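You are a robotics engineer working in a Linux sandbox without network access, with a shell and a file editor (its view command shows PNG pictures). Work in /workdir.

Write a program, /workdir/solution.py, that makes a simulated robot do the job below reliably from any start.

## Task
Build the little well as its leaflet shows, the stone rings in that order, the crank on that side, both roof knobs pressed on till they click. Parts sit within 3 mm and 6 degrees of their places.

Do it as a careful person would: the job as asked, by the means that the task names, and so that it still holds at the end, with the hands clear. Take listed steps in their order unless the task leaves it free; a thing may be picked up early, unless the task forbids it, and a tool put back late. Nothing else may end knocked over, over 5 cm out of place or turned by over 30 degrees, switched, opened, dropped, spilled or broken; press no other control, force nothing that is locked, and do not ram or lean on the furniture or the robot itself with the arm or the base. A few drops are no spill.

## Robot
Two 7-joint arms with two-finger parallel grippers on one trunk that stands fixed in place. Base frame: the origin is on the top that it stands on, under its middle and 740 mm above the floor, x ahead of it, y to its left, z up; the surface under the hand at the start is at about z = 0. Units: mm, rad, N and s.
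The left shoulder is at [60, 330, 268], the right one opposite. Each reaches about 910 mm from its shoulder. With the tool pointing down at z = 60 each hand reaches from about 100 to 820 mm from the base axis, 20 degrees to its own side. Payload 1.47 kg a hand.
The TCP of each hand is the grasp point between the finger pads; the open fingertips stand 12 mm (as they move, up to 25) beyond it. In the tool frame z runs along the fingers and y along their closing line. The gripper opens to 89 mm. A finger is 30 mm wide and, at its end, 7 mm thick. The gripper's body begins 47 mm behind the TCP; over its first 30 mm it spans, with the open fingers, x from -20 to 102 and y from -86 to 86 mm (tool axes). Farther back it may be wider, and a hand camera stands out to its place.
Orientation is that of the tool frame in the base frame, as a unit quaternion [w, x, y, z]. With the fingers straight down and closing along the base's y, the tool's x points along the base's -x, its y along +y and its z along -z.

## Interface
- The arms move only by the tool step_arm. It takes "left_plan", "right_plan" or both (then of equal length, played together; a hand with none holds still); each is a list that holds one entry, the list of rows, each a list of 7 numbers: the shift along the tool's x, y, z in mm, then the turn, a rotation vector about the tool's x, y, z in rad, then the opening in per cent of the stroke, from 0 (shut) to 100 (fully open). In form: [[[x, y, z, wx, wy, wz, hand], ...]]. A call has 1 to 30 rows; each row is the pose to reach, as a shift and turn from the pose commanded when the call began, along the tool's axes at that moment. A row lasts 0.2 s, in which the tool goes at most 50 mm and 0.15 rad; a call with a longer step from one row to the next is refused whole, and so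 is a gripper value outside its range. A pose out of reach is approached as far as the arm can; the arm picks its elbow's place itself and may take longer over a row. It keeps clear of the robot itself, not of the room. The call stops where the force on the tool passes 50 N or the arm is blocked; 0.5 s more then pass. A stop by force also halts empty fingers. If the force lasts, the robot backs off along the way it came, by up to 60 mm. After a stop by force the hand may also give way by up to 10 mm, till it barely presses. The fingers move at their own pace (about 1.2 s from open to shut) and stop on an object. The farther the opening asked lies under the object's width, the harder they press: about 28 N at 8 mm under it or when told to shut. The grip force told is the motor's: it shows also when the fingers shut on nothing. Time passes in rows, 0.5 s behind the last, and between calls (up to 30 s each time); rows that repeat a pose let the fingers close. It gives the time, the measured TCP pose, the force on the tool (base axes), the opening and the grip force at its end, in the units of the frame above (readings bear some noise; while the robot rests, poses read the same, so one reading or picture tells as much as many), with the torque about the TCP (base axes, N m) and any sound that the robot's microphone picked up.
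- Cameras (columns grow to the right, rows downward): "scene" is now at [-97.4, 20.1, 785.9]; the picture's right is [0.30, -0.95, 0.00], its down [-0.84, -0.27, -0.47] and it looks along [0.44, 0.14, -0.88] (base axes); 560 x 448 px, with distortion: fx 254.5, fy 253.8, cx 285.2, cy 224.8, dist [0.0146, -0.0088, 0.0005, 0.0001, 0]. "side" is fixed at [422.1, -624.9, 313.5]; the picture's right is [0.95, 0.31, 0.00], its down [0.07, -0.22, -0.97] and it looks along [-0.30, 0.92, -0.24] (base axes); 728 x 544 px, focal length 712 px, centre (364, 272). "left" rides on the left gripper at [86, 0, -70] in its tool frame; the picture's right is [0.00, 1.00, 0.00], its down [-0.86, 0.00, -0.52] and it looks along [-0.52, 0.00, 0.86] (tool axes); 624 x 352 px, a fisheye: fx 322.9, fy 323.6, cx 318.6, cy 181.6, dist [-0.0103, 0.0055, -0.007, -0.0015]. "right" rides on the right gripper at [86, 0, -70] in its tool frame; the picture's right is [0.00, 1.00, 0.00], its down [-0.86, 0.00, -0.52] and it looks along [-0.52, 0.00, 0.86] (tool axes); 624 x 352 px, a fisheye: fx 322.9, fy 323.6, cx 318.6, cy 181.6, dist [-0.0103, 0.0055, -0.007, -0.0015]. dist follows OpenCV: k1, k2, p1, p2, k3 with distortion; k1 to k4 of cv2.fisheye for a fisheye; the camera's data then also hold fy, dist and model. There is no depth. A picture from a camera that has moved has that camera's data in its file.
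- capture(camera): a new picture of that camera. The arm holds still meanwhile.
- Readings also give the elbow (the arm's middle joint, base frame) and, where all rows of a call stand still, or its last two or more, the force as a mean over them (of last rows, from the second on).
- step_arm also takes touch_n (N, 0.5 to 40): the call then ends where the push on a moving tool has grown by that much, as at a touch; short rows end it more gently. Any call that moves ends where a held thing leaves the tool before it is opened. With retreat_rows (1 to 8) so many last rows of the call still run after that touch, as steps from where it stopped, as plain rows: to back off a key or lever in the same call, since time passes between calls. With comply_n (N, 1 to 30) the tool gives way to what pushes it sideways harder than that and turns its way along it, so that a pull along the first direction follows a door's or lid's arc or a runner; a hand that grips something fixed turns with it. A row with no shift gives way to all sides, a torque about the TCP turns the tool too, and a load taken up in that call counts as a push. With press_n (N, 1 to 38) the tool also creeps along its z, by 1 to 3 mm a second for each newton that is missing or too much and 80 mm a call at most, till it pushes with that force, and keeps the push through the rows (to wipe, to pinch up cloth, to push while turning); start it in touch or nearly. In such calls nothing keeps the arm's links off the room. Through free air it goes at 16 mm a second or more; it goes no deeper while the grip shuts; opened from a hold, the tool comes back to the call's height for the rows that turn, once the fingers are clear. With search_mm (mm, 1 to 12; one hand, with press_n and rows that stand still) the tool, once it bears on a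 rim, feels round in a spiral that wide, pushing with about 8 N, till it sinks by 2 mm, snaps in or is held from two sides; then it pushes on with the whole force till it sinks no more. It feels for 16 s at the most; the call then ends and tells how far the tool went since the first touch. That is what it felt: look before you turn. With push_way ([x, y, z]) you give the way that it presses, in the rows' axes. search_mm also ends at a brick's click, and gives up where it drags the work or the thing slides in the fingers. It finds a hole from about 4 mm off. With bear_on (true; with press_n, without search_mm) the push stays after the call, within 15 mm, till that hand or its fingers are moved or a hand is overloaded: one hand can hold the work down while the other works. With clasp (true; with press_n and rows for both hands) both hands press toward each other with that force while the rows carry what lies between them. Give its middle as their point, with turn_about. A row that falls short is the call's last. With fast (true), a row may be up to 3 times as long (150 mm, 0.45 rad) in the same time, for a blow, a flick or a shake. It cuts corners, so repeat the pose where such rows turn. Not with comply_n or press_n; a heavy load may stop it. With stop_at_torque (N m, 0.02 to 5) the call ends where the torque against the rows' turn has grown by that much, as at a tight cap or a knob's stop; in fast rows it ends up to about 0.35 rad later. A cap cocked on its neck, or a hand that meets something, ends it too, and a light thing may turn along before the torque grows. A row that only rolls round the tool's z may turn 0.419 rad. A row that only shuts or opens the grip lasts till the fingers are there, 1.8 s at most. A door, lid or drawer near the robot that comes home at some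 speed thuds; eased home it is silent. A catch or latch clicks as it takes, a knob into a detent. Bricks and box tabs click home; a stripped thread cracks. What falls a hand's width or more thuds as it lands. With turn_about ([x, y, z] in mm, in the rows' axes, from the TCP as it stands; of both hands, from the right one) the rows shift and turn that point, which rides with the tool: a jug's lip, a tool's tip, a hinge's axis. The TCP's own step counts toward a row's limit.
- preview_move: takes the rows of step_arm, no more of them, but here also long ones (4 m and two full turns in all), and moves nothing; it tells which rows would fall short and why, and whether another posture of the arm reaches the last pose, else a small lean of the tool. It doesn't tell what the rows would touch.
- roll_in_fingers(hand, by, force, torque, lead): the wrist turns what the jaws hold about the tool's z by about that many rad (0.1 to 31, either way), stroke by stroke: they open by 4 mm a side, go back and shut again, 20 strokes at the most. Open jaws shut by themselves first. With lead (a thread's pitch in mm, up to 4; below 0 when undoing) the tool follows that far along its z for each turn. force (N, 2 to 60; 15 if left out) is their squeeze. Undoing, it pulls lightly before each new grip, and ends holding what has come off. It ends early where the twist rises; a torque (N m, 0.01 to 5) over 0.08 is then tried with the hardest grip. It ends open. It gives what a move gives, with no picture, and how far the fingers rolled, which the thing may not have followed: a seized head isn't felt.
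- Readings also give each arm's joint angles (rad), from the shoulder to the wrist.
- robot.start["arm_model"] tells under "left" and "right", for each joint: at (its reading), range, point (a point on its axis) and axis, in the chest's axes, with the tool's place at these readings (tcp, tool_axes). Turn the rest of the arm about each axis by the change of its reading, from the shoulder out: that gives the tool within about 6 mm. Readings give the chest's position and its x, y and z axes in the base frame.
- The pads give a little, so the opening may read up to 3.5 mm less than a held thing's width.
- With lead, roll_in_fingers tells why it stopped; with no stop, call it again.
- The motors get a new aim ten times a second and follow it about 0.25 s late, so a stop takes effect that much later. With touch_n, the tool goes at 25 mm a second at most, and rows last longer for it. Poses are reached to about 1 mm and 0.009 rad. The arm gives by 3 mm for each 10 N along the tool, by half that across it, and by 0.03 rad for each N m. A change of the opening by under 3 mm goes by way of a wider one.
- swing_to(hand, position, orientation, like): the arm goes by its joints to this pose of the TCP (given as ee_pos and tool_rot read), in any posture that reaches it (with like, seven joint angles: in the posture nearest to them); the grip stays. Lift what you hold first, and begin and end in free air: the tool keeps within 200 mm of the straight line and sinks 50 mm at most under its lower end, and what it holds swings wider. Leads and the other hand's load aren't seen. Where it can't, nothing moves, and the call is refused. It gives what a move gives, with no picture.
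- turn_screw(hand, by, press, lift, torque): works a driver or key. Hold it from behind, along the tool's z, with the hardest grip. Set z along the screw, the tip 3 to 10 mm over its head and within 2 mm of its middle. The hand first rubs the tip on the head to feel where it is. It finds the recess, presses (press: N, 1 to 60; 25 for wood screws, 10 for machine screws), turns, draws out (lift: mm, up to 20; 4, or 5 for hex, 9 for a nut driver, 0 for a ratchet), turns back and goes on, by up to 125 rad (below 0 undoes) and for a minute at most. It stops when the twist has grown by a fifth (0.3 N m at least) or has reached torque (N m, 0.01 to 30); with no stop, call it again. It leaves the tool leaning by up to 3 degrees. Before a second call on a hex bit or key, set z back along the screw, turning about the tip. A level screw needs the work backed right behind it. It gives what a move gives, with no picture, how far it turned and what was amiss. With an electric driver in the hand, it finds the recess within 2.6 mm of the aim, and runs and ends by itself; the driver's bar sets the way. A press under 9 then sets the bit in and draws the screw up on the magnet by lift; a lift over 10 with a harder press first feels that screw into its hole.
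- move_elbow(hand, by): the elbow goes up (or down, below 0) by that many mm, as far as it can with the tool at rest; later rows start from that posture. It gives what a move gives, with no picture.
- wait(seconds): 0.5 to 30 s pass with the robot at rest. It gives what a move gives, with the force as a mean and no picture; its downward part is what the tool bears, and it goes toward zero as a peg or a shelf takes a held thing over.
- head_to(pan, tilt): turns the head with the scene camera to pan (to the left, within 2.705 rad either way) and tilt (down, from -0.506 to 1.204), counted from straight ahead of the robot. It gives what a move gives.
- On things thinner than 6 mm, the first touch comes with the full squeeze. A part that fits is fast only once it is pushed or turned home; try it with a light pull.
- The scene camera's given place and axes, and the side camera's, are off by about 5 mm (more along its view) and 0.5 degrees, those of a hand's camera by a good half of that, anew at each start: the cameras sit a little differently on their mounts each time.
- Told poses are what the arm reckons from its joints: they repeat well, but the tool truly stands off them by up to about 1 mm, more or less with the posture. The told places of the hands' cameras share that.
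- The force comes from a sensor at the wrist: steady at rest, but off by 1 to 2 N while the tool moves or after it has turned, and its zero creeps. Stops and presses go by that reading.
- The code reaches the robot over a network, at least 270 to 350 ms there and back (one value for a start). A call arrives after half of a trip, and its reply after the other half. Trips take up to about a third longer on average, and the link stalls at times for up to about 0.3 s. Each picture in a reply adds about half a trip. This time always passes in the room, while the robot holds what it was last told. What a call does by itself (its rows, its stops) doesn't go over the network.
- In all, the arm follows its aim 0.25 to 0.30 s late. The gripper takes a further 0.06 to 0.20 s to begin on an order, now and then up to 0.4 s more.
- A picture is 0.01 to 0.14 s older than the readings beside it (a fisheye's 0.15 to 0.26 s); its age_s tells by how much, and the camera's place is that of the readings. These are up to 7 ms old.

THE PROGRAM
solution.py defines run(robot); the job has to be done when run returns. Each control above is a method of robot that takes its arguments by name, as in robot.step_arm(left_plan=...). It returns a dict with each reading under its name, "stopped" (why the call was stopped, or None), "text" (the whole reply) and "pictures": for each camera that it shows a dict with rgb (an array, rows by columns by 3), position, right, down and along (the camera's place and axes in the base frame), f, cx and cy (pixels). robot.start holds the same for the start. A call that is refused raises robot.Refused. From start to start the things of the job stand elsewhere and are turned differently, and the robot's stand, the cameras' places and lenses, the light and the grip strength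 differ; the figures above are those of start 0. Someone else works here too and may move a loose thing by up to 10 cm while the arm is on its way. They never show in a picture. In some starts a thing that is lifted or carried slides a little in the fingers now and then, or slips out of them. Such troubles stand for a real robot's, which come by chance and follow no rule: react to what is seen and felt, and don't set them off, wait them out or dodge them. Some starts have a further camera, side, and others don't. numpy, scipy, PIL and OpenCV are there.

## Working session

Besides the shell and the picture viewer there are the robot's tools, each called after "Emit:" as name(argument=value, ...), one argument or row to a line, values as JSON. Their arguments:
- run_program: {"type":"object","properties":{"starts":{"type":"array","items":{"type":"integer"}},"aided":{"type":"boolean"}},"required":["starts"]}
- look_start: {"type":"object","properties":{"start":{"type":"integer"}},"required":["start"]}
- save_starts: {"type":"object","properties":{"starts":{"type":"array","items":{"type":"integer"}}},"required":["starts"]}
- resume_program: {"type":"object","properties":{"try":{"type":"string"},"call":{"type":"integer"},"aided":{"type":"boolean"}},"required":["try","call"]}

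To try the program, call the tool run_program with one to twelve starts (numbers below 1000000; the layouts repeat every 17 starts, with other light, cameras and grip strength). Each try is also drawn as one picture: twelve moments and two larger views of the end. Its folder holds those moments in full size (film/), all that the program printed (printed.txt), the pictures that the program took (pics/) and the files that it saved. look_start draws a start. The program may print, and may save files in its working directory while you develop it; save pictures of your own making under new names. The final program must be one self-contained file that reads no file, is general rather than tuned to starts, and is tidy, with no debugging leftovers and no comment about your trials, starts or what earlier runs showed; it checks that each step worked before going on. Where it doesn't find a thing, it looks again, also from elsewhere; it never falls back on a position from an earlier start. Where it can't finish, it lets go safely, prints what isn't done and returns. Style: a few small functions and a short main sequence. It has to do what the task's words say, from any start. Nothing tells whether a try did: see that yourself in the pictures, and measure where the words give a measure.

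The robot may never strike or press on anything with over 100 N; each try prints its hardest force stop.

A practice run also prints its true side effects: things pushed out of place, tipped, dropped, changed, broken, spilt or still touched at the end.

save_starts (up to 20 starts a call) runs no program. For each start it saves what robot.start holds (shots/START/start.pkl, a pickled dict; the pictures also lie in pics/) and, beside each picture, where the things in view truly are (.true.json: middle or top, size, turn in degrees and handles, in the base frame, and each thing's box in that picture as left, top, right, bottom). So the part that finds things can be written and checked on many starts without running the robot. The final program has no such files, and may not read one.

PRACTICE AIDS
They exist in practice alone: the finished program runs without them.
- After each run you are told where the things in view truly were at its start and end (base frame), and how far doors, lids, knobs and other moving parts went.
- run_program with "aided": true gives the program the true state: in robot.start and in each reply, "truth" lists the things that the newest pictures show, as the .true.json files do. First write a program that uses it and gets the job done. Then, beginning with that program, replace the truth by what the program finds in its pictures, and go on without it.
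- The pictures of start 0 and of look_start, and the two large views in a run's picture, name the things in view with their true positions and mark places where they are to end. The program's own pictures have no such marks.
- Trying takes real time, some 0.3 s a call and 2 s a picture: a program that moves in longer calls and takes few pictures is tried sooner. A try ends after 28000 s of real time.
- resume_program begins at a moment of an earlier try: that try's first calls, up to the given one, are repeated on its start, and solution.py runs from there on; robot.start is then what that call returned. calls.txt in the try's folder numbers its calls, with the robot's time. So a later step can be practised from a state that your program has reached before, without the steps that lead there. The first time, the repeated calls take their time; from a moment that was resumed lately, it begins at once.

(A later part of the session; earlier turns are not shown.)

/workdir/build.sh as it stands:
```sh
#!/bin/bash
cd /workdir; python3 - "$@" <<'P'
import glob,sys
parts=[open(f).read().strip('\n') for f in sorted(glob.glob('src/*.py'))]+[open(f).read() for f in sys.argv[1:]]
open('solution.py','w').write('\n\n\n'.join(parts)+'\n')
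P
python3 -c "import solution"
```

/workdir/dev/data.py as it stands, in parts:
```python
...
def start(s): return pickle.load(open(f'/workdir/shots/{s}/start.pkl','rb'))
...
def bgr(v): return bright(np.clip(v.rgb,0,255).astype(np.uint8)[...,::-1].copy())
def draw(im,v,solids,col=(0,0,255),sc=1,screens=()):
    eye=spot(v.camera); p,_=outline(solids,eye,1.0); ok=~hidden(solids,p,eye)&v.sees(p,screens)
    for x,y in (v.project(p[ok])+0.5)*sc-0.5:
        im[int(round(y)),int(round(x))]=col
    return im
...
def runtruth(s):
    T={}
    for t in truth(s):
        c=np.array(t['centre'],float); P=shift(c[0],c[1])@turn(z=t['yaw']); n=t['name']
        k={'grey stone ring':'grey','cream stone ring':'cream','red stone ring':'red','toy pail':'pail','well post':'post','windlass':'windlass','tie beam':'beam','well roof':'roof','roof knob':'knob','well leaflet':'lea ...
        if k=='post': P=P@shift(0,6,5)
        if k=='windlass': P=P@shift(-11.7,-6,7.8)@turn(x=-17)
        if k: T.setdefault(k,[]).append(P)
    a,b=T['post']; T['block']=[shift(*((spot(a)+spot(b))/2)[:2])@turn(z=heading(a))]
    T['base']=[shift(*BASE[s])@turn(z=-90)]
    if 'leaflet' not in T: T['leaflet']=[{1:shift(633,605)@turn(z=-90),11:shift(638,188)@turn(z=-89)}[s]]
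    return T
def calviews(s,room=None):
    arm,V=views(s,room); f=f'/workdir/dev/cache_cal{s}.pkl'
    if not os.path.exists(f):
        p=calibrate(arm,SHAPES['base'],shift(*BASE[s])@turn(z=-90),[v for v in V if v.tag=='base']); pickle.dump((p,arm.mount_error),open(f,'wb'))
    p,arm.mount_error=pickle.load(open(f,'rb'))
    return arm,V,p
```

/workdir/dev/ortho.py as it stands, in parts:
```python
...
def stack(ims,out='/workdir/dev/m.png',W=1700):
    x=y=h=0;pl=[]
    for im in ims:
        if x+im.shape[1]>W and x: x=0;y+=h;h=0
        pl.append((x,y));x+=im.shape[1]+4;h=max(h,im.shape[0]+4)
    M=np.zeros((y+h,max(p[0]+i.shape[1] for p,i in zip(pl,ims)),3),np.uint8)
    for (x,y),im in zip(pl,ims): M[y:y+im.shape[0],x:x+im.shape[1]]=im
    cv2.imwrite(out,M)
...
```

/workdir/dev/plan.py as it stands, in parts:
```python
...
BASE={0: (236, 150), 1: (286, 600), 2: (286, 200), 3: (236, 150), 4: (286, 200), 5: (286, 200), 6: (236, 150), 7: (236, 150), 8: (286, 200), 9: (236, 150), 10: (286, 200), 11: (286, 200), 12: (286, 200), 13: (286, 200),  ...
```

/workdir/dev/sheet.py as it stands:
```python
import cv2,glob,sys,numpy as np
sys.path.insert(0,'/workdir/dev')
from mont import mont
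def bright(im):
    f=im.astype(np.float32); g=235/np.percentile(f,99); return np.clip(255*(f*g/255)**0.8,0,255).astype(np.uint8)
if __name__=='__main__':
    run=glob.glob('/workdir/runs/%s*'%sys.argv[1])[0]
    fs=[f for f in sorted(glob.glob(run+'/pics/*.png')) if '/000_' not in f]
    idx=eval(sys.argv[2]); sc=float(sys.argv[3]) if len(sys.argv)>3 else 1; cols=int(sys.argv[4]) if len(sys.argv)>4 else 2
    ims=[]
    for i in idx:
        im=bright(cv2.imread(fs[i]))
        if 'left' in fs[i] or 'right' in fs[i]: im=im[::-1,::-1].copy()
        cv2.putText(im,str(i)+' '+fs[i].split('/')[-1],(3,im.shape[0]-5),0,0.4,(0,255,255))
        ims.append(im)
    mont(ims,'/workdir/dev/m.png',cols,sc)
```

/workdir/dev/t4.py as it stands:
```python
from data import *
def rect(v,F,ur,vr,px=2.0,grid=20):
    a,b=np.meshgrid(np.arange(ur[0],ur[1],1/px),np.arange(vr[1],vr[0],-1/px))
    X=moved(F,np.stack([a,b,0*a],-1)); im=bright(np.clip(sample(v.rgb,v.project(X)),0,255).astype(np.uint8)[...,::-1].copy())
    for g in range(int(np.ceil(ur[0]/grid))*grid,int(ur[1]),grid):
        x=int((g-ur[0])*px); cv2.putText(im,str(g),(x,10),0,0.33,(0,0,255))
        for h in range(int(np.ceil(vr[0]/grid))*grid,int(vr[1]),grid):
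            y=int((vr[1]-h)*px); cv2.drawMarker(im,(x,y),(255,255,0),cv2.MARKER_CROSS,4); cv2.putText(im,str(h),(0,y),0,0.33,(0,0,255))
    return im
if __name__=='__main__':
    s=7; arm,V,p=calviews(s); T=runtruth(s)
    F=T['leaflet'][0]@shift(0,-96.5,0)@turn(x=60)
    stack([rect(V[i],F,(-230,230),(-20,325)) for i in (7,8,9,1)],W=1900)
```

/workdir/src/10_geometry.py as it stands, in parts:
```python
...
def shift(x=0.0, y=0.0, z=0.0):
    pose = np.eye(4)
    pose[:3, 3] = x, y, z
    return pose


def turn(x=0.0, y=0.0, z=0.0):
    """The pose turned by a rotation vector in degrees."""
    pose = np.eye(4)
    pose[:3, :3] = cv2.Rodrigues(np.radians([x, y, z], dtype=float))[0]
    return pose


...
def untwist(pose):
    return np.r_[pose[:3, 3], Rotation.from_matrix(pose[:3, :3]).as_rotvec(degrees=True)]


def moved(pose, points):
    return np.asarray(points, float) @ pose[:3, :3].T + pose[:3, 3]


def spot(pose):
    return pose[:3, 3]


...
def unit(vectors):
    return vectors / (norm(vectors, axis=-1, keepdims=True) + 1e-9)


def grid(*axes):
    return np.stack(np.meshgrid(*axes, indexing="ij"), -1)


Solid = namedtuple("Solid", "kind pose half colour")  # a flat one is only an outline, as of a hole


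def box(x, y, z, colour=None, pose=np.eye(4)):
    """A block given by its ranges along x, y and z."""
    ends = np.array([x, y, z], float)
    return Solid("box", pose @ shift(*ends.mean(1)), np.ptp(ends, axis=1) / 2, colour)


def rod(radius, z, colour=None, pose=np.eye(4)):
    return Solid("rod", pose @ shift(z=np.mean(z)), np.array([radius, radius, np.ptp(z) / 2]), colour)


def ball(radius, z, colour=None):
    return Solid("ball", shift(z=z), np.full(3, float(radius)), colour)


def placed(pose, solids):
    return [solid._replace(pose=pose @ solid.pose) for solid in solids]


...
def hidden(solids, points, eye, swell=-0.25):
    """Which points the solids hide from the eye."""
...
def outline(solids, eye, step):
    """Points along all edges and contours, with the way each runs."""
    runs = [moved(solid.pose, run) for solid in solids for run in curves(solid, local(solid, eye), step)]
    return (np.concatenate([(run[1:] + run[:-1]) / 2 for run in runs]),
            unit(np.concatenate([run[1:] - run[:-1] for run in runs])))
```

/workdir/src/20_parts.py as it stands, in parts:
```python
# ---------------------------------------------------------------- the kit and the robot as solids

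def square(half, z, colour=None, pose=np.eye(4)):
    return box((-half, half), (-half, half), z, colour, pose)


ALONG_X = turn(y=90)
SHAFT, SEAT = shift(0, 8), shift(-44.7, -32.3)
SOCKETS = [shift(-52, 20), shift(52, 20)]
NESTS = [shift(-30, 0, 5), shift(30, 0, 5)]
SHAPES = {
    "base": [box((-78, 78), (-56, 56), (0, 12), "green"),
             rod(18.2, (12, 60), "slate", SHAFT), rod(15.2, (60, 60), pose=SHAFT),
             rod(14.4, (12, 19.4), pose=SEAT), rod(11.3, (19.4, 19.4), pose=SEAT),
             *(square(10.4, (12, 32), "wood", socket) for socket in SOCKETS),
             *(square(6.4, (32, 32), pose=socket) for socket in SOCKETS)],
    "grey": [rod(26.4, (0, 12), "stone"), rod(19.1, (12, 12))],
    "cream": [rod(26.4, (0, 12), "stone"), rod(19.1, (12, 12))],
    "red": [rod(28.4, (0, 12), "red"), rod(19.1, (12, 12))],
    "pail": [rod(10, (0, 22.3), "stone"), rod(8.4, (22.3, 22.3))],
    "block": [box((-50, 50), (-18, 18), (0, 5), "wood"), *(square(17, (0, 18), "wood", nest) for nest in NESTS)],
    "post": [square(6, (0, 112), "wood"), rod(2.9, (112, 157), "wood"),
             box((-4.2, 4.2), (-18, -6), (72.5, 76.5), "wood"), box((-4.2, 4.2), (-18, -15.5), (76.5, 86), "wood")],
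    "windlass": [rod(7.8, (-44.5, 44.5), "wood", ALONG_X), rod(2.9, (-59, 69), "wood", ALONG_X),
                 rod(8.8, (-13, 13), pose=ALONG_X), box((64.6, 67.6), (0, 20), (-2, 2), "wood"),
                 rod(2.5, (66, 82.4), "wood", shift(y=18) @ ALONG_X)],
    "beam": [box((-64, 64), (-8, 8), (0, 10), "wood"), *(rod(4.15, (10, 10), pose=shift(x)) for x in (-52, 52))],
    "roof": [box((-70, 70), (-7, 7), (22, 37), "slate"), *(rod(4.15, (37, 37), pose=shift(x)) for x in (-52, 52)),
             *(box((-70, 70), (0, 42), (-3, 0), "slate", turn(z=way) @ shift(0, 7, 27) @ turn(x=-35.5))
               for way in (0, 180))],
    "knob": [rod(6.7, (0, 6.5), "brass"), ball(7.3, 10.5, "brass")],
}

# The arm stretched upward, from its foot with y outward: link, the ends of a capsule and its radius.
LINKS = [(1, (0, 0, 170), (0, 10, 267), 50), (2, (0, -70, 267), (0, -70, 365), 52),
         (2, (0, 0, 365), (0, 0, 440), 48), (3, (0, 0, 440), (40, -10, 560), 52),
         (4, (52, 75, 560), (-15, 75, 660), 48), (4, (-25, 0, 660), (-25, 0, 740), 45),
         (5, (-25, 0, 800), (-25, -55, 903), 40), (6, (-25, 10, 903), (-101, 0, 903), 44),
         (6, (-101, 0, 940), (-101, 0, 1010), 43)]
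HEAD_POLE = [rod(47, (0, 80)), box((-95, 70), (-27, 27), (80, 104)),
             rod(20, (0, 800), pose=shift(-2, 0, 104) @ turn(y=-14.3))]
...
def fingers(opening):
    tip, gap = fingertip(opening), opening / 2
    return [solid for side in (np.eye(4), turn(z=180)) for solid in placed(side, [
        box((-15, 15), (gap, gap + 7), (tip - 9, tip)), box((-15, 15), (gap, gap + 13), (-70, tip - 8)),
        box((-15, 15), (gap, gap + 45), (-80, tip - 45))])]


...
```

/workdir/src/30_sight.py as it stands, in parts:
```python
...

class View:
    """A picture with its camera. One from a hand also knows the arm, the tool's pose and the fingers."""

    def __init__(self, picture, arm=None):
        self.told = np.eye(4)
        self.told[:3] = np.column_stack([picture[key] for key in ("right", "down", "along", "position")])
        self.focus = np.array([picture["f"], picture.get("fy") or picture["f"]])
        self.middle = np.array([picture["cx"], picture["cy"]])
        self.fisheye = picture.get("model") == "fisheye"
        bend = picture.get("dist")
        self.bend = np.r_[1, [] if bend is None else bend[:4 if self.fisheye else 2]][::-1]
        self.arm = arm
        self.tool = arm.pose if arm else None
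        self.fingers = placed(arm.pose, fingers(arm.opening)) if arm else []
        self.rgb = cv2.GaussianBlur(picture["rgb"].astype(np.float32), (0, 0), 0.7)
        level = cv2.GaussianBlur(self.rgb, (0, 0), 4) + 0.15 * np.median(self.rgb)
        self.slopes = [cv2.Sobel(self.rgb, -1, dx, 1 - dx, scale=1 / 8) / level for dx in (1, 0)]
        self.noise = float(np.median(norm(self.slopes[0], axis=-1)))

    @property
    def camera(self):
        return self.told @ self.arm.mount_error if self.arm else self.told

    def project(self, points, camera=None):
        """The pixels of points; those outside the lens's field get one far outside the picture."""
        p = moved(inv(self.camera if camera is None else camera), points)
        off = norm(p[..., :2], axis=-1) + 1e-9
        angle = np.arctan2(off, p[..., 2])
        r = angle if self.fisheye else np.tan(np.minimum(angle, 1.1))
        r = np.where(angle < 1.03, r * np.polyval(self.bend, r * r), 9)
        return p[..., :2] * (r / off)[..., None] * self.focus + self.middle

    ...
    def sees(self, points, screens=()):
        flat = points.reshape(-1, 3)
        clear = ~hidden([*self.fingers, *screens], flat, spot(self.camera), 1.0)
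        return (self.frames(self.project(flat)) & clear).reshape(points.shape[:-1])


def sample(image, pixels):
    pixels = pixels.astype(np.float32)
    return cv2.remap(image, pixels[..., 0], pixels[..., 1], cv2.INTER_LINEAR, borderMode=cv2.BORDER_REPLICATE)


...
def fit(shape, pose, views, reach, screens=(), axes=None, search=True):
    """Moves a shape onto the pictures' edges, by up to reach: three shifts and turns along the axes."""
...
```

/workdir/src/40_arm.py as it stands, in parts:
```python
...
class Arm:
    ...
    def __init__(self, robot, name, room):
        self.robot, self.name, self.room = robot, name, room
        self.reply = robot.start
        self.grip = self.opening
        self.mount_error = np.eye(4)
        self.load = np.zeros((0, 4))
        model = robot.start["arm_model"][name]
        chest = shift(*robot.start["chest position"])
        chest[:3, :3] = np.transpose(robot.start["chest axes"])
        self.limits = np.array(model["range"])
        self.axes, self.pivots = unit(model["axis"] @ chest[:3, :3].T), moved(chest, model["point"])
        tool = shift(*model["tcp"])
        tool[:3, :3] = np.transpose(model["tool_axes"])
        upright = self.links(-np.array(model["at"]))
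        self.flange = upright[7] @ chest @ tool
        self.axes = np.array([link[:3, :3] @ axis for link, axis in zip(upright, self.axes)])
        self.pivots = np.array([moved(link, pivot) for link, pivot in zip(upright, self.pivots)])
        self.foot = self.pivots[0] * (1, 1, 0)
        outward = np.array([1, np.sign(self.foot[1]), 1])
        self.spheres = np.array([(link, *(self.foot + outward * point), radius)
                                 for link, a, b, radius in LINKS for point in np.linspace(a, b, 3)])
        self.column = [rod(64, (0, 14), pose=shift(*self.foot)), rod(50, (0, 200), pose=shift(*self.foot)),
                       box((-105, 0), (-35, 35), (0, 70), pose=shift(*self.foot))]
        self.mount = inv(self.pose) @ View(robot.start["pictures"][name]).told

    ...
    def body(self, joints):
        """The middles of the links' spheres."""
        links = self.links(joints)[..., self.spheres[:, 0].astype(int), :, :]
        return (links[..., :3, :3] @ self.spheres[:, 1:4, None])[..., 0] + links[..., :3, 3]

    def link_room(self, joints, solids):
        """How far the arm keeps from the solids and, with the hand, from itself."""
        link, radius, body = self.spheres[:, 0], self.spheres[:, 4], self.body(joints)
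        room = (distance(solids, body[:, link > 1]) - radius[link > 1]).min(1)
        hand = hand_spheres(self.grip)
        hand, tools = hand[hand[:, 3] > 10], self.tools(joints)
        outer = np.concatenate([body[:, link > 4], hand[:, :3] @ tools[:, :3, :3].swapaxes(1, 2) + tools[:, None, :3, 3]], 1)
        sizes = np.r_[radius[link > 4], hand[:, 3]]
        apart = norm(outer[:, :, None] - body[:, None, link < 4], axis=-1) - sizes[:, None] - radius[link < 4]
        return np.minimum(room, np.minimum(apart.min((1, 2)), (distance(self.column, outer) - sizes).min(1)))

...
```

View /workdir/dev/m.png

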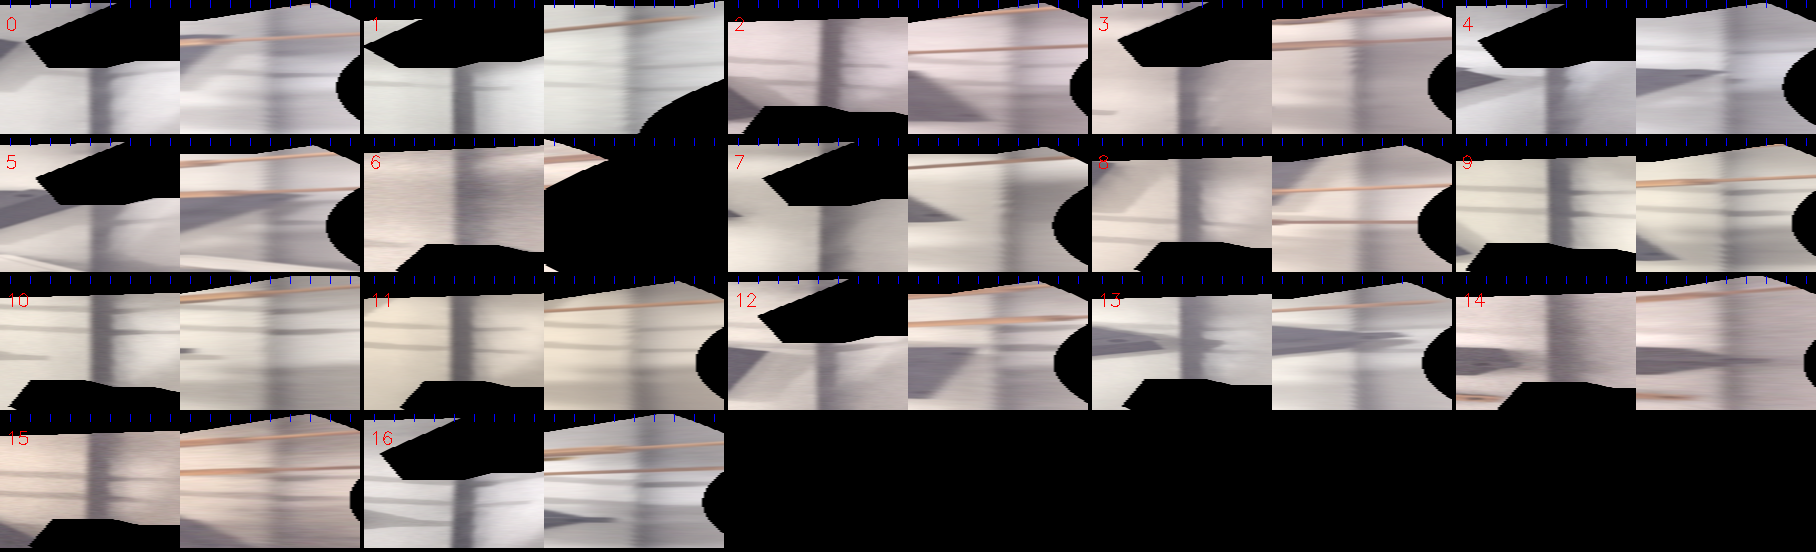

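```bash
cd /workdir && python3 - <<'P'
s=open('src/10_geometry.py').read()
s=s.replace('"kind pose half colour")','"kind pose half")').replace('def box(x, y, z, colour=None, pose=np.eye(4))','def box(x, y, z, pose=np.eye(4))')
s=s.replace('np.ptp(ends, axis=1) / 2, colour)','np.ptp(ends, axis=1) / 2)').replace('def rod(radius, z, colour=None, pose','def rod(radius, z, pose').replace('np.ptp(z) / 2]), colour)','np.ptp(z) / 2]))')
s=s.replace('''def ball(radius, z, colour=None):
    return Solid("ball", shift(z=z), np.full(3, float(radius)), colour)''','''def ball(radius, middle):
    return Solid("ball", shift(*middle), np.full(3, float(radius)))


def square(half, z, pose=np.eye(4)):
    return box((-half, half), (-half, half), z, pose)''')
open('src/10_geometry.py','w').write(s)
s=open('src/20_parts.py').read()
i=s.index('# The arm stretched')
head='''# ---------------------------------------------------------------- the kit and the robot as solids

# A paint is a tint and its spread; a tint is log brightness, red over green and green over blue against the table.
PAINTS = {"wood": ((-0.35, 0.2, 0.18), (0.5, 0.07, 0.09)), "brass": ((-0.3, 0.2, 0.48), (0.5, 0.08, 0.15)),
          "green": ((-0.42, -0.09, 0.04), (0.3, 0.035, 0.06)), "slate": ((-0.72, 0, -0.1), (0.25, 0.05, 0.08)),
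          "red": ((-0.34, 0.23, 0), (0.5, 0.07, 0.06)), "tin": ((-0.4, -0.04, -0.07), (0.35, 0.04, 0.07)),
          "grey": ((-0.22, -0.01, -0.03), (0.35, 0.04, 0.04)), "cream": ((-0.12, 0.03, 0.06), (0.35, 0.04, 0.04)),
          "print": ((-0.5, -0.02, -0.04), (0.2, 0.06, 0.08))}

# The probes are points that show the paint; after a turn by the period about z the part looks the same.
Kind = namedtuple("Kind", "shape paint probes period")


def ring(paint, radius):
    probes = [spot(turn(z=angle) @ shift(22.7, 0, 12)) for angle in range(0, 360, 30)]
    return Kind([rod(radius, (0, 12)), rod(19.1, (12, 12))], paint, np.array(probes), 0)


def dots(x, y, z):
    return grid(x, y, z).reshape(-1, 3).astype(float)


ALONG_X = turn(y=90)
SHAFT, SEAT = shift(0, 8), shift(-44.7, -32.3)
SOCKETS = [shift(-52, 20), shift(52, 20)]
NESTS = [shift(-30, 0, 5), shift(30, 0, 5)]
SHEET = shift(z=3) @ turn(x=61)
KINDS = {
    "base": Kind([box((-78, 78), (-56, 56), (0, 12)), rod(18.2, (12, 60), SHAFT), rod(15.2, (60, 60), SHAFT),
                  rod(14.4, (12, 19.4), SEAT), rod(11.3, (19.4, 19.4), SEAT),
                  *(square(10.4, (12, 32), socket) for socket in SOCKETS),
                  *(square(6.4, (32, 32), socket) for socket in SOCKETS)],
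                 "green", dots((-70, -20, 25, 70), (-48, -10, 48), [12]), 360),
    "leaflet": Kind([box((-210, 210), (0, 297), (-2, 0), SHEET), box((78, 170), (12, 79), (0, 0), SHEET),
                     *(box((-201, 201), (8, top), (0, 0), SHEET) for top in (95, 181, 267)),
                     *(box(u, (95, 267), (0, 0), SHEET) for u in ((-101, 0), (0, 101)))],
                    "print", moved(SHEET, dots((85, 110, 135, 160), (18, 40), [0])), 360),
    "block": Kind([box((-50, 50), (-18, 18), (0, 5)), *(square(17, (0, 18), nest) for nest in NESTS)],
                  "wood", dots((-42, -18, 18, 42), (-12, 12), [23]), 180),
    "grey ring": ring("grey", 26.4),
    "cream ring": ring("cream", 26.4),
    "red ring": ring("red", 28.4),
    "pail": Kind([rod(10, (0, 22.3)), rod(8.4, (22.3, 22.3))], "tin", dots((-3, 3), (-3, 3), (6, 16)), 0),
    "post": Kind([square(6, (0, 112)), rod(2.9, (112, 157)),
                  box((-4.2, 4.2), (-18, -6), (72.5, 76.5)), box((-4.2, 4.2), (-18, -15.5), (76.5, 86))],
                 "wood", dots([0], [0], range(30, 110, 10)), 360),
    "windlass": Kind([rod(7.8, (-44.5, 44.5), ALONG_X), rod(2.9, (-59, 69), ALONG_X), rod(8.8, (-13, 13), ALONG_X),
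                      box((64.6, 67.6), (0, 20), (-2, 2)), rod(2.5, (66, 82.4), shift(y=18) @ ALONG_X)],
                     "wood", dots((-40, -30, -20, 20, 30, 40), [0], [0]), 360),
    "beam": Kind([box((-64, 64), (-8, 8), (0, 10)), *(rod(4.15, (10, 10), shift(x)) for x in (-52, 52))],
                 "wood", dots((-60, -40, -20, 0, 20, 40, 60), [0], [10]), 180),
    "roof": Kind([box((-70, 70), (-7, 7), (22, 37)), *(rod(4.15, (37, 37), shift(x)) for x in (-52, 52)),
                  *(box((-70, 70), (0, 42), (-3, 0), turn(z=way) @ shift(0, 7, 27) @ turn(x=-35.5)) for way in (0, 180))],
                 "slate", dots((-60, -20, 20, 60), (-28, 28), [12]), 180),
    "knob": Kind([rod(6.7, (0, 6.5)), ball(7.3, (0, 0, 10.5))], "brass", dots((-2, 2), (-2, 2), [9]), 0),
}

'''
open('src/20_parts.py','w').write(head+s[i:])
s=open('src/30_sight.py').read()
s=s.replace('''        self.arm = arm
        self.tool = arm.pose if arm else None
        self.fingers = placed(arm.pose, fingers(arm.opening)) if arm else []
''','''        self.arm, self.tool = arm, arm.pose
        self.screens = placed(arm.pose, fingers(arm.opening)) + arm.solids(range(1, 4))
''').replace('def __init__(self, picture, arm=None):','def __init__(self, picture, arm):')
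s=s.replace('''    """A picture with its camera. One from a hand also knows the arm, the tool's pose and the fingers."""''','''    """A picture from an arm's fisheye camera, with the tool's pose and what the arm itself hides."""''')
s=s.replace('''        self.told = np.eye(4)
        self.told[:3] = np.column_stack([picture[key] for key in ("right", "down", "along", "position")])
        self.focus = np.array([picture["f"], picture.get("fy") or picture["f"]])''','''        self.told = camera_pose(picture)
        self.focus = np.array([picture["f"], picture["fy"]])''')
s=s.replace('''        self.fisheye = picture.get("model") == "fisheye"
        bend = picture.get("dist")
        self.bend = np.r_[1, [] if bend is None else bend[:4 if self.fisheye else 2]][::-1]
''','''        self.bend = np.r_[1, picture["dist"]][::-1]
''')
s=s.replace('''        r = angle if self.fisheye else np.tan(np.minimum(angle, 1.1))
        r = np.where(angle < 1.03, r * np.polyval(self.bend, r * r), 9)''','''        r = np.where(angle < 1.03, angle * np.polyval(self.bend, angle ** 2), 9)''')
s=s.replace('return self.told @ self.arm.mount_error if self.arm else self.told','return self.told @ self.arm.mount_error')
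s=s.replace('hidden([*self.fingers, *screens]','hidden([*self.screens, *screens]')
s=s.replace('''        self.noise = float(np.median(norm(self.slopes[0], axis=-1)))
''','''        self.noise = float(np.median(norm(self.slopes[0], axis=-1)))
        tint = np.log(self.rgb + 1) @ np.float32([[1 / 3, 1, 0], [1 / 3, -1, 1], [1 / 3, 0, -1]])
        self.tint = tint - np.median(tint[tint[..., 0] > np.percentile(tint[..., 0], 30)], 0)
''')
s=s.replace('''class View:''','''def camera_pose(picture):
    return np.vstack([np.column_stack([picture[key] for key in ("right", "down", "along", "position")]), (0, 0, 0, 1)])


class View:''',1)
s+='''

def likeness(paint, tints):
    middle, spread = PAINTS[paint]
    return np.exp(-(((tints - middle) / spread) ** 2).sum(-1) / 2)


def paint_match(kind, pose, views, screens):
    """How well the pictures show the kind's paint where the part would be, from 0 to 1."""
    probes = moved(pose, kind.probes)
    tints = np.vstack([sample(view.tint, view.project(probes)[None])[0][view.sees(probes, screens)] for view in views])
    return likeness(kind.paint, tints).sum() / (len(tints) + 0.5)


class Plan:
    """A piece of the table seen from above, put together from views for any height."""
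    CELL = 2

    def __init__(self, views, middle, half, screens):
        self.views, self.screens, self.layers = views, screens, {}
        self.cells = grid(*(np.arange(m - h, m + h, self.CELL) for m, h in zip(middle, half)), [0])[:, :, 0]

    def layer(self, height):
        """For each view what it sees and its tints; and the edges of all, as vectors of twice their angle."""
        if height not in self.layers:
            points, seen, tints, edges = self.cells + (0, 0, height), [], [], 0
            for view in self.views:
                coarse = np.float32(view.sees(points[::3, ::3], self.screens))
                seen.append(cv2.resize(cv2.erode(coarse, None), points.shape[1::-1]))
                pixels = view.project(points)
                tints.append(sample(view.tint, pixels))
                across, down = (sample(slope, pixels) for slope in view.slopes)
                u, v = (np.gradient(pixels, axis=axis).astype(np.float32) for axis in (0, 1))
                slope = across * (u[..., :1] + 1j * v[..., :1]) + down * (u[..., 1:] + 1j * v[..., 1:])
                strength = np.maximum(np.sqrt((across ** 2 + down ** 2).sum(-1)) - view.noise, 0)
                way = (slope ** 2).sum(-1)
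                edges += seen[-1] * way / (abs(way) + 1e-9) * strength / (strength + view.noise + 0.012)
            shares = np.array(seen) / (sum(seen) + 0.3)
            edges = np.stack([edges.real, edges.imag], -1) / (sum(seen) + 0.3)[..., None]
            self.layers[height] = shares, np.array(tints), cv2.GaussianBlur(edges, (0, 0), 0.7).view(np.complex64)[..., 0]
        return self.layers[height]

    def read(self, maps, points, spots):
        """The values of maps (one for each point) at the points, when these are set down at each spot."""
        cells = spots[:, None] + np.rint(points[:, :2] / self.CELL).astype(int)
        cells = cells.clip(0, np.array(self.cells.shape[:2]) - 1)
        return np.stack([one[cells[:, k, 0], cells[:, k, 1]] for k, one in enumerate(maps)], 1)

    def guesses(self, kind, rest, count):
        """Poses in which a part that rests like this may lie, the likeliest first."""
        solids, probes, above = placed(rest, kind.shape), moved(rest, kind.probes), np.array([0, 0, 1e4])
        points, ways = outline(solids, above, 1)
        keep = np.flatnonzero(~hidden(solids, points, above) & (abs(ways[:, 2]) < 0.7) & (points[:, 2] < 70))
        keep = keep[::len(keep) // 80 + 1]
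        points, ways = points[keep], unit(ways[keep, :2]) @ (1, 1j)
        edges = [self.layer(5 * round(z / 5))[2] for z in points[:, 2]]
        shares, tints, _ = self.layer(5 * round(probes[:, 2].mean() / 5))
        paint = (shares * likeness(kind.paint, tints)).sum(0)
        painted, found = np.argwhere(paint > 0.25), []
        for yaw in range(0, (kind.period if rest[2, 2] > 0.99 else 360) or 1, 5):
            turned = moved(turn(z=yaw), probes)
            spots = painted - np.rint(turned[len(turned) // 2, :2] / self.CELL).astype(int)
            match = self.read([paint] * len(probes), turned, spots).mean(1)
            spots, match = spots[match > 0.25], match[match > 0.25]
            wanted = -(ways * np.exp(1j * np.radians(yaw))) ** 2
            merit = (self.read(edges, moved(turn(z=yaw), points), spots) * wanted.conj()).real.mean(1) * np.sqrt(match)
            found += [(merit[k], *(self.cells[0, 0, :2] + spots[k] * self.CELL), yaw) for k in np.argsort(-merit)[:400]]
        poses = []
        for _, x, y, yaw in sorted(found, reverse=True):
            pose = shift(x, y) @ turn(z=yaw) @ rest
            if all(np.abs(moved(pose, kind.probes) - moved(other, kind.probes)).max() > 12 for other in poses):
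                poses.append(pose)
                if len(poses) == count:
                    break
        return poses


def settle(kind, pose, views, screens, reach):
    """Fits a part that lies on the table to the views; the score also counts its paint."""
    spin = reach if kind.period or pose[2, 2] < 0.99 else 0
    found = fit(kind.shape, pose, views, (reach, reach, 0, 0, 0, spin), screens)
    return found._replace(score=found.score * np.sqrt(paint_match(kind, found.pose, views, screens)))
'''
open('src/30_sight.py','w').write(s)
s=open('src/40_arm.py').read()
s=s.replace('View(robot.start["pictures"][name]).told','camera_pose(robot.start["pictures"][name])')
s=s.replace('''    def link_room(''','''    def solids(self, links):
        """The column and these links, as they stand."""
        return self.column + [ball(radius, middle) for middle, (link, *_, radius) in zip(self.body(self.joints), self.spheres)
                              if link in links]

    def link_room(''')
s=s.replace('rod(64, (0, 14), pose=shift(*self.foot)), rod(50, (0, 200), pose=shift(*self.foot))','rod(64, (0, 14), shift(*self.foot)), rod(50, (0, 200), shift(*self.foot))').replace('(0, 70), pose=shift','(0, 70), shift')
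open('src/40_arm.py','w').write(s)
P
./build.sh; cd dev; sed -i "s/SHAPES\['base'\]/KINDS['base'].shape/g; s/'grey stone ring':'grey','cream stone ring':'cream','red stone ring':'red'/'grey stone ring':'grey ring','cream stone ring':'cream ring','red stone ring':'red ring'/" data.py
sed -i "s/^    return T$/    T['leaflet']=[T['leaflet'][0]@shift(0,-98,0)]\n    return T/" data.py
cat > t6.py <<'E'
from data import *
import time
def err(k,P,Ts):
    best=None
    for T in Ts:
        d=untwist(inv(T)@P); per=KINDS[k].period
        a=(d[5]+per/2)%per-per/2 if per else 0
        e=(norm(spot(P)-spot(T)),a)
        if best is None or e[0]<best[0]: best=e
    return best
if __name__=='__main__':
  for s in eval(sys.argv[1]):
    arm,V,p=calviews(s); T=runtruth(s); t=time.time(); V4=V[:4]
    screens=list(HEAD_POLE)+placed(shift(0,-660),arm.column); out=[]
    plan=Plan(V4,np.array(BASE[s]),(330,380),screens)
    for k,rest in (('base',np.eye(4)),('leaflet',np.eye(4)),('block',np.eye(4)),('roof',np.eye(4)),('windlass',shift(z=7.8)@turn(x=-17)),('beam',np.eye(4)),('red ring',np.eye(4)),('cream ring',np.eye(4)),('grey ring',np.eye(4)),('pail',np.eye(4)),('knob',np.eye(4))):
        G=plan.guesses(KINDS[k],rest,6)
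        F=[settle(KINDS[k],g,V4,screens,4) for g in G]
        E=[err(k,f.pose,T[k]) for f in F]
        good=[(i,f) for i,(f,e) in enumerate(zip(F,E)) if e[0]<6 and abs(e[1])<6]; bad=[f.score for f,e in zip(F,E) if e[0]>=6 or abs(e[1])>=6]
        out.append('%s %s|%.2f'%(k[:5],','.join('%d:%.2f'%(i,f.score) for i,f in good[:len(T[k])]),max(bad+[0])))
    print(s,' '.join(out),'%.0fs'%(time.time()-t),flush=True)
E
OMP_NUM_THREADS=1 python3 t6.py "range(17)"
```

```text
0 base 0:0.43|0.17 leafl |0.42 block 0:0.36|0.20 roof 0:0.42|0.28 windl 0:0.43|0.32 beam 0:0.56|0.35 red r 0:0.54|0.00 cream 0:0.48|0.10 grey  0:0.56,1:0.43|0.22 pail 0:0.32|0.24 knob 0:0.44,1:0.40|0.15 15s
1 base 0:0.32|0.00 leafl |0.18 block 0:0.33|0.20 roof 0:0.44|0.30 windl 0:0.37|0.25 beam 0:0.50|0.32 red r 0:0.52|0.00 cream 0:0.50|0.05 grey  0:0.54,1:0.49|0.23 pail 0:0.44|0.20 knob 0:0.52,1:0.53|0.14 11s
2 base 0:0.32|0.15 leafl |0.44 block 0:0.25|0.18 roof 0:0.32|0.21 windl 0:0.30|0.22 beam 0:0.39|0.27 red r 0:0.48|0.00 cream 0:0.46|0.12 grey  0:0.45,1:0.40|0.25 pail 0:0.29|0.16 knob 0:0.32,1:0.36|0.12 12s
3 base 0:0.46|0.19 leafl |0.31 block 0:0.38|0.13 roof 0:0.49|0.34 windl 0:0.41|0.27 beam 0:0.40|0.30 red r 0:0.43|0.00 cream 0:0.55|0.17 grey  0:0.57,2:0.44|0.30 pail 0:0.38|0.29 knob 0:0.45,1:0.54|0.14 13s
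4 base 0:0.40|0.19 leafl |0.23 block 0:0.34|0.19 roof 0:0.43|0.29 windl 0:0.49|0.34 beam 0:0.65|0.36 red r 0:0.58|0.17 cream 0:0.54|0.21 grey  0:0.60,1:0.60|0.25 pail 0:0.29|0.13 knob 0:0.61,1:0.49|0.18 12s
5 base 0:0.43|0.25 leafl |0.15 block 0:0.36|0.19 roof 0:0.40|0.27 windl 0:0.45|0.30 beam 0:0.60|0.37 red r 0:0.50|0.00 cream |0.11 grey  0:0.60,1:0.48|0.24 pail 0:0.33|0.16 knob 0:0.50,1:0.47|0.14 12s
6 base 0:0.37|0.14 leafl |0.26 block 0:0.29|0.16 roof 0:0.46|0.29 windl |0.22 beam 0:0.50|0.28 red r 0:0.56|0.00 cream 0:0.39|0.11 grey  0:0.55,1:0.47|0.21 pail 0:0.33|0.24 knob 0:0.51,1:0.46|0.16 12s
7 base 0:0.36|0.16 leafl |0.31 block 0:0.28|0.15 roof 0:0.25|0.20 windl 0:0.38|0.28 beam 0:0.51|0.32 red r 0:0.38|0.00 cream 0:0.45|0.13 grey  0:0.54,1:0.46|0.25 pail 0:0.34|0.15 knob 0:0.44,1:0.38|0.19 12s
8 base 0:0.53|0.23 leafl 2:0.31|0.48 block 0:0.42|0.22 roof 0:0.53|0.29 windl 0:0.42|0.24 beam 0:0.58|0.33 red r 0:0.34|0.00 cream 0:0.58|0.12 grey  0:0.63,1:0.60|0.27 pail 0:0.40|0.24 knob 0:0.54,1:0.54|0.17 13s
9 base 0:0.51|0.20 leafl |0.29 block 0:0.41|0.18 roof 0:0.40|0.25 windl 0:0.47|0.35 beam 0:0.59|0.31 red r 0:0.57|0.00 cream 0:0.49|0.18 grey  0:0.59,1:0.57|0.25 pail 1:0.35|0.21 knob 0:0.53|0.22 12s
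10 base 0:0.46|0.21 leafl |0.44 block 0:0.36|0.21 roof 0:0.48|0.34 windl 0:0.43|0.30 beam 0:0.51|0.23 red r 0:0.54|0.16 cream 0:0.39|0.11 grey  0:0.59,1:0.55|0.26 pail 0:0.33|0.21 knob 0:0.48,1:0.52|0.17 12s
11 base 0:0.49|0.19 leafl |0.57 block 0:0.36|0.18 roof 0:0.40|0.27 windl 0:0.42|0.27 beam 0:0.62|0.35 red r 0:0.42|0.00 cream 0:0.46|0.06 grey  0:0.59,1:0.63|0.24 pail 0:0.34|0.25 knob 0:0.52,1:0.56|0.18 12s
12 base 0:0.41|0.19 leafl 0:0.32|0.25 block 0:0.34|0.15 roof 0:0.41|0.22 windl 0:0.40|0.27 beam 0:0.59|0.32 red r 0:0.48|0.00 cream 0:0.48|0.21 grey  0:0.55,2:0.37|0.24 pail 0:0.41|0.16 knob 0:0.50,1:0.42|0.13 13s
13 base 0:0.45|0.18 leafl 4:0.37|0.52 block 0:0.39|0.20 roof 0:0.47|0.32 windl 0:0.46|0.32 beam 0:0.57|0.32 red r 0:0.52|0.00 cream 0:0.46|0.12 grey  0:0.60,2:0.46|0.23 pail 0:0.31|0.25 knob 0:0.53,1:0.54|0.20 13s
14 base 0:0.35|0.15 leafl |0.46 block 0:0.26|0.18 roof 0:0.36|0.22 windl 0:0.37|0.25 beam 0:0.47|0.33 red r 0:0.46|0.00 cream 0:0.42|0.15 grey  0:0.48,1:0.37|0.23 pail 0:0.32|0.14 knob 0:0.40,1:0.50|0.19 13s
15 base 0:0.35|0.16 leafl 2:0.24|0.18 block 0:0.27|0.17 roof 0:0.30|0.20 windl 0:0.28|0.21 beam 0:0.26|0.22 red r 0:0.29|0.00 cream 0:0.33|0.08 grey  0:0.46,5:0.27|0.18 pail 0:0.31|0.29 knob 0:0.42,1:0.26|0.13 13s
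16 base 0:0.34|0.17 leafl |0.30 block 0:0.24|0.15 roof 0:0.36|0.25 windl 0:0.32|0.25 beam 0:0.48|0.31 red r 0:0.41|0.00 cream 0:0.37|0.20 grey  0:0.50,1:0.38|0.25 pail 1:0.35|0.16 knob 0:0.32,1:0.40|0.17 12s
```

```bash
cd /workdir/dev && cat > t7.py <<'E'
from data import *
from t4 import rect
K=KINDS['leaflet']
for s in (7,8,9,3,12,5):
    arm,V,p=calviews(s); T=runtruth(s); P=T['leaflet'][0]
    f=fit(K.shape,P,V[7:10],(10,10,6,2,0,2)); f=fit(K.shape,f.pose,V[7:10],(3,3,3,1,0,1))
    print(s,untwist(inv(P)@f.pose),f.score)
    if s==8:
        ims=[]
        for i in (7,8,9): ims.append(draw(cv2.resize(bgr(V[i]),None,fx=1.5,fy=1.5),V[i],placed(f.pose,K.shape),sc=1.5)[::-1,::-1])
        ims.append(rect(V[7],f.pose@SHEET,(-230,230),(-20,310),px=1.6))
stack(ims,W=1900)
E
OMP_NUM_THREADS=1 python3 t7.py
```

```text
7 [-0.02  2.31  3.83  0.    0.12 -0.32] 0.5262997160879465
8 [ 0.56  3.19 -0.45  0.01 -0.5  -0.05] 0.48734121513286655
9 [-0.7   1.12  1.71 -0.01  0.46  0.2 ] 0.5093769780411977
3 [ 2.27  3.33 -0.75  0.01  0.16  0.13] 0.5094760586960352
12 [ 0.71  2.59  2.04 -0.    0.77  0.34] 0.48085146527842976
5 [ 0.73  4.45 -0.15  0.01  0.17  0.02] 0.42206278779332507
```

View /workdir/dev/m.png

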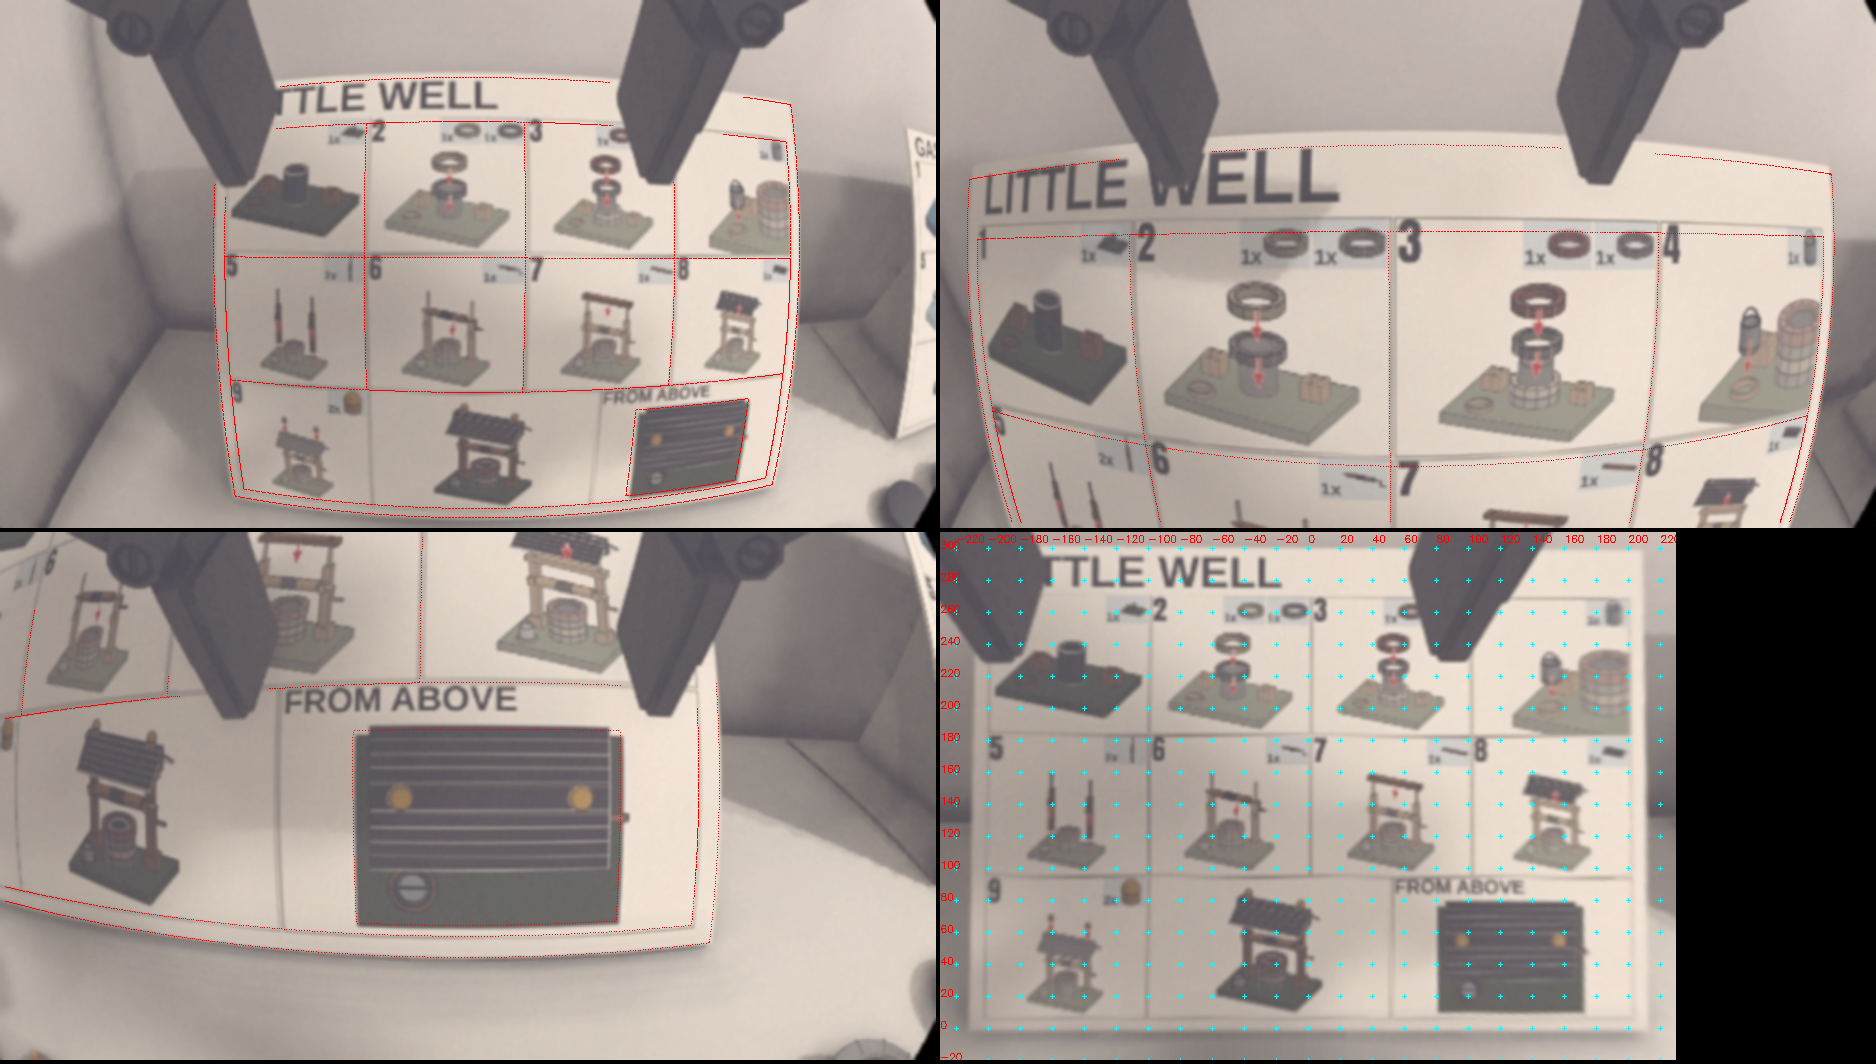

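```bash
cd /workdir/dev && cat > t7.py <<'E'
from data import *
from t4 import rect
I=np.eye(4)
shape=[box((-210, 210), (0, 300), (-2, 0)), box((78.5, 169.5), (12, 77.5), (0, 0)),*(box((-201, 201), (8, top), (0, 0)) for top in (95, 182, 269)),*(box(u, (95, 269), (0, 0)) for u in ((-101, 0), (0, 101)))]
ims=[]
for s in (7,8,9,3,12,5,2,10):
    arm,V,p=calviews(s); T=runtruth(s); P=T['leaflet'][0]; Q=P@shift(0,3,2)@turn(x=62)
    f=fit(shape,Q,V[7:10],(6,6,6,2,1,1),axes=Q@shift(0,150,0)); f=fit(shape,f.pose,V[7:10],(3,3,3,1,1,1),axes=Q@shift(0,150,0))
    print(s,untwist(inv(P)@f.pose),'%.2f'%f.score)
    if s in(8,3):
        ims+=[rect(V[8],f.pose,(-110,110),(175,305),px=4,grid=10),rect(V[9],f.pose,(40,220),(-5,105),px=4,grid=10)]
stack(ims,W=1700)
E
OMP_NUM_THREADS=1 python3 t7.py
```

```text
7 [ 0.3   1.03  7.79 59.37  0.26 -0.17] 0.64
8 [ 1.48  0.06  6.5  59.87  0.32  0.19] 0.62
9 [-0.92 -0.69  6.62 59.91 -0.01 -0.14] 0.66
3 [ 1.63  0.4   5.7  59.89  0.3  -0.09] 0.61
12 [ 0.35  0.91  6.52 59.86 -0.   -0.31] 0.59
5 [ 0.64  2.23  5.91 60.07  0.28 -0.05] 0.61
2 [-1.64 -0.05  7.35 59.37  0.38 -0.27] 0.56
10 [-0.25 -0.53  7.42 59.49  0.35  0.11] 0.56
```

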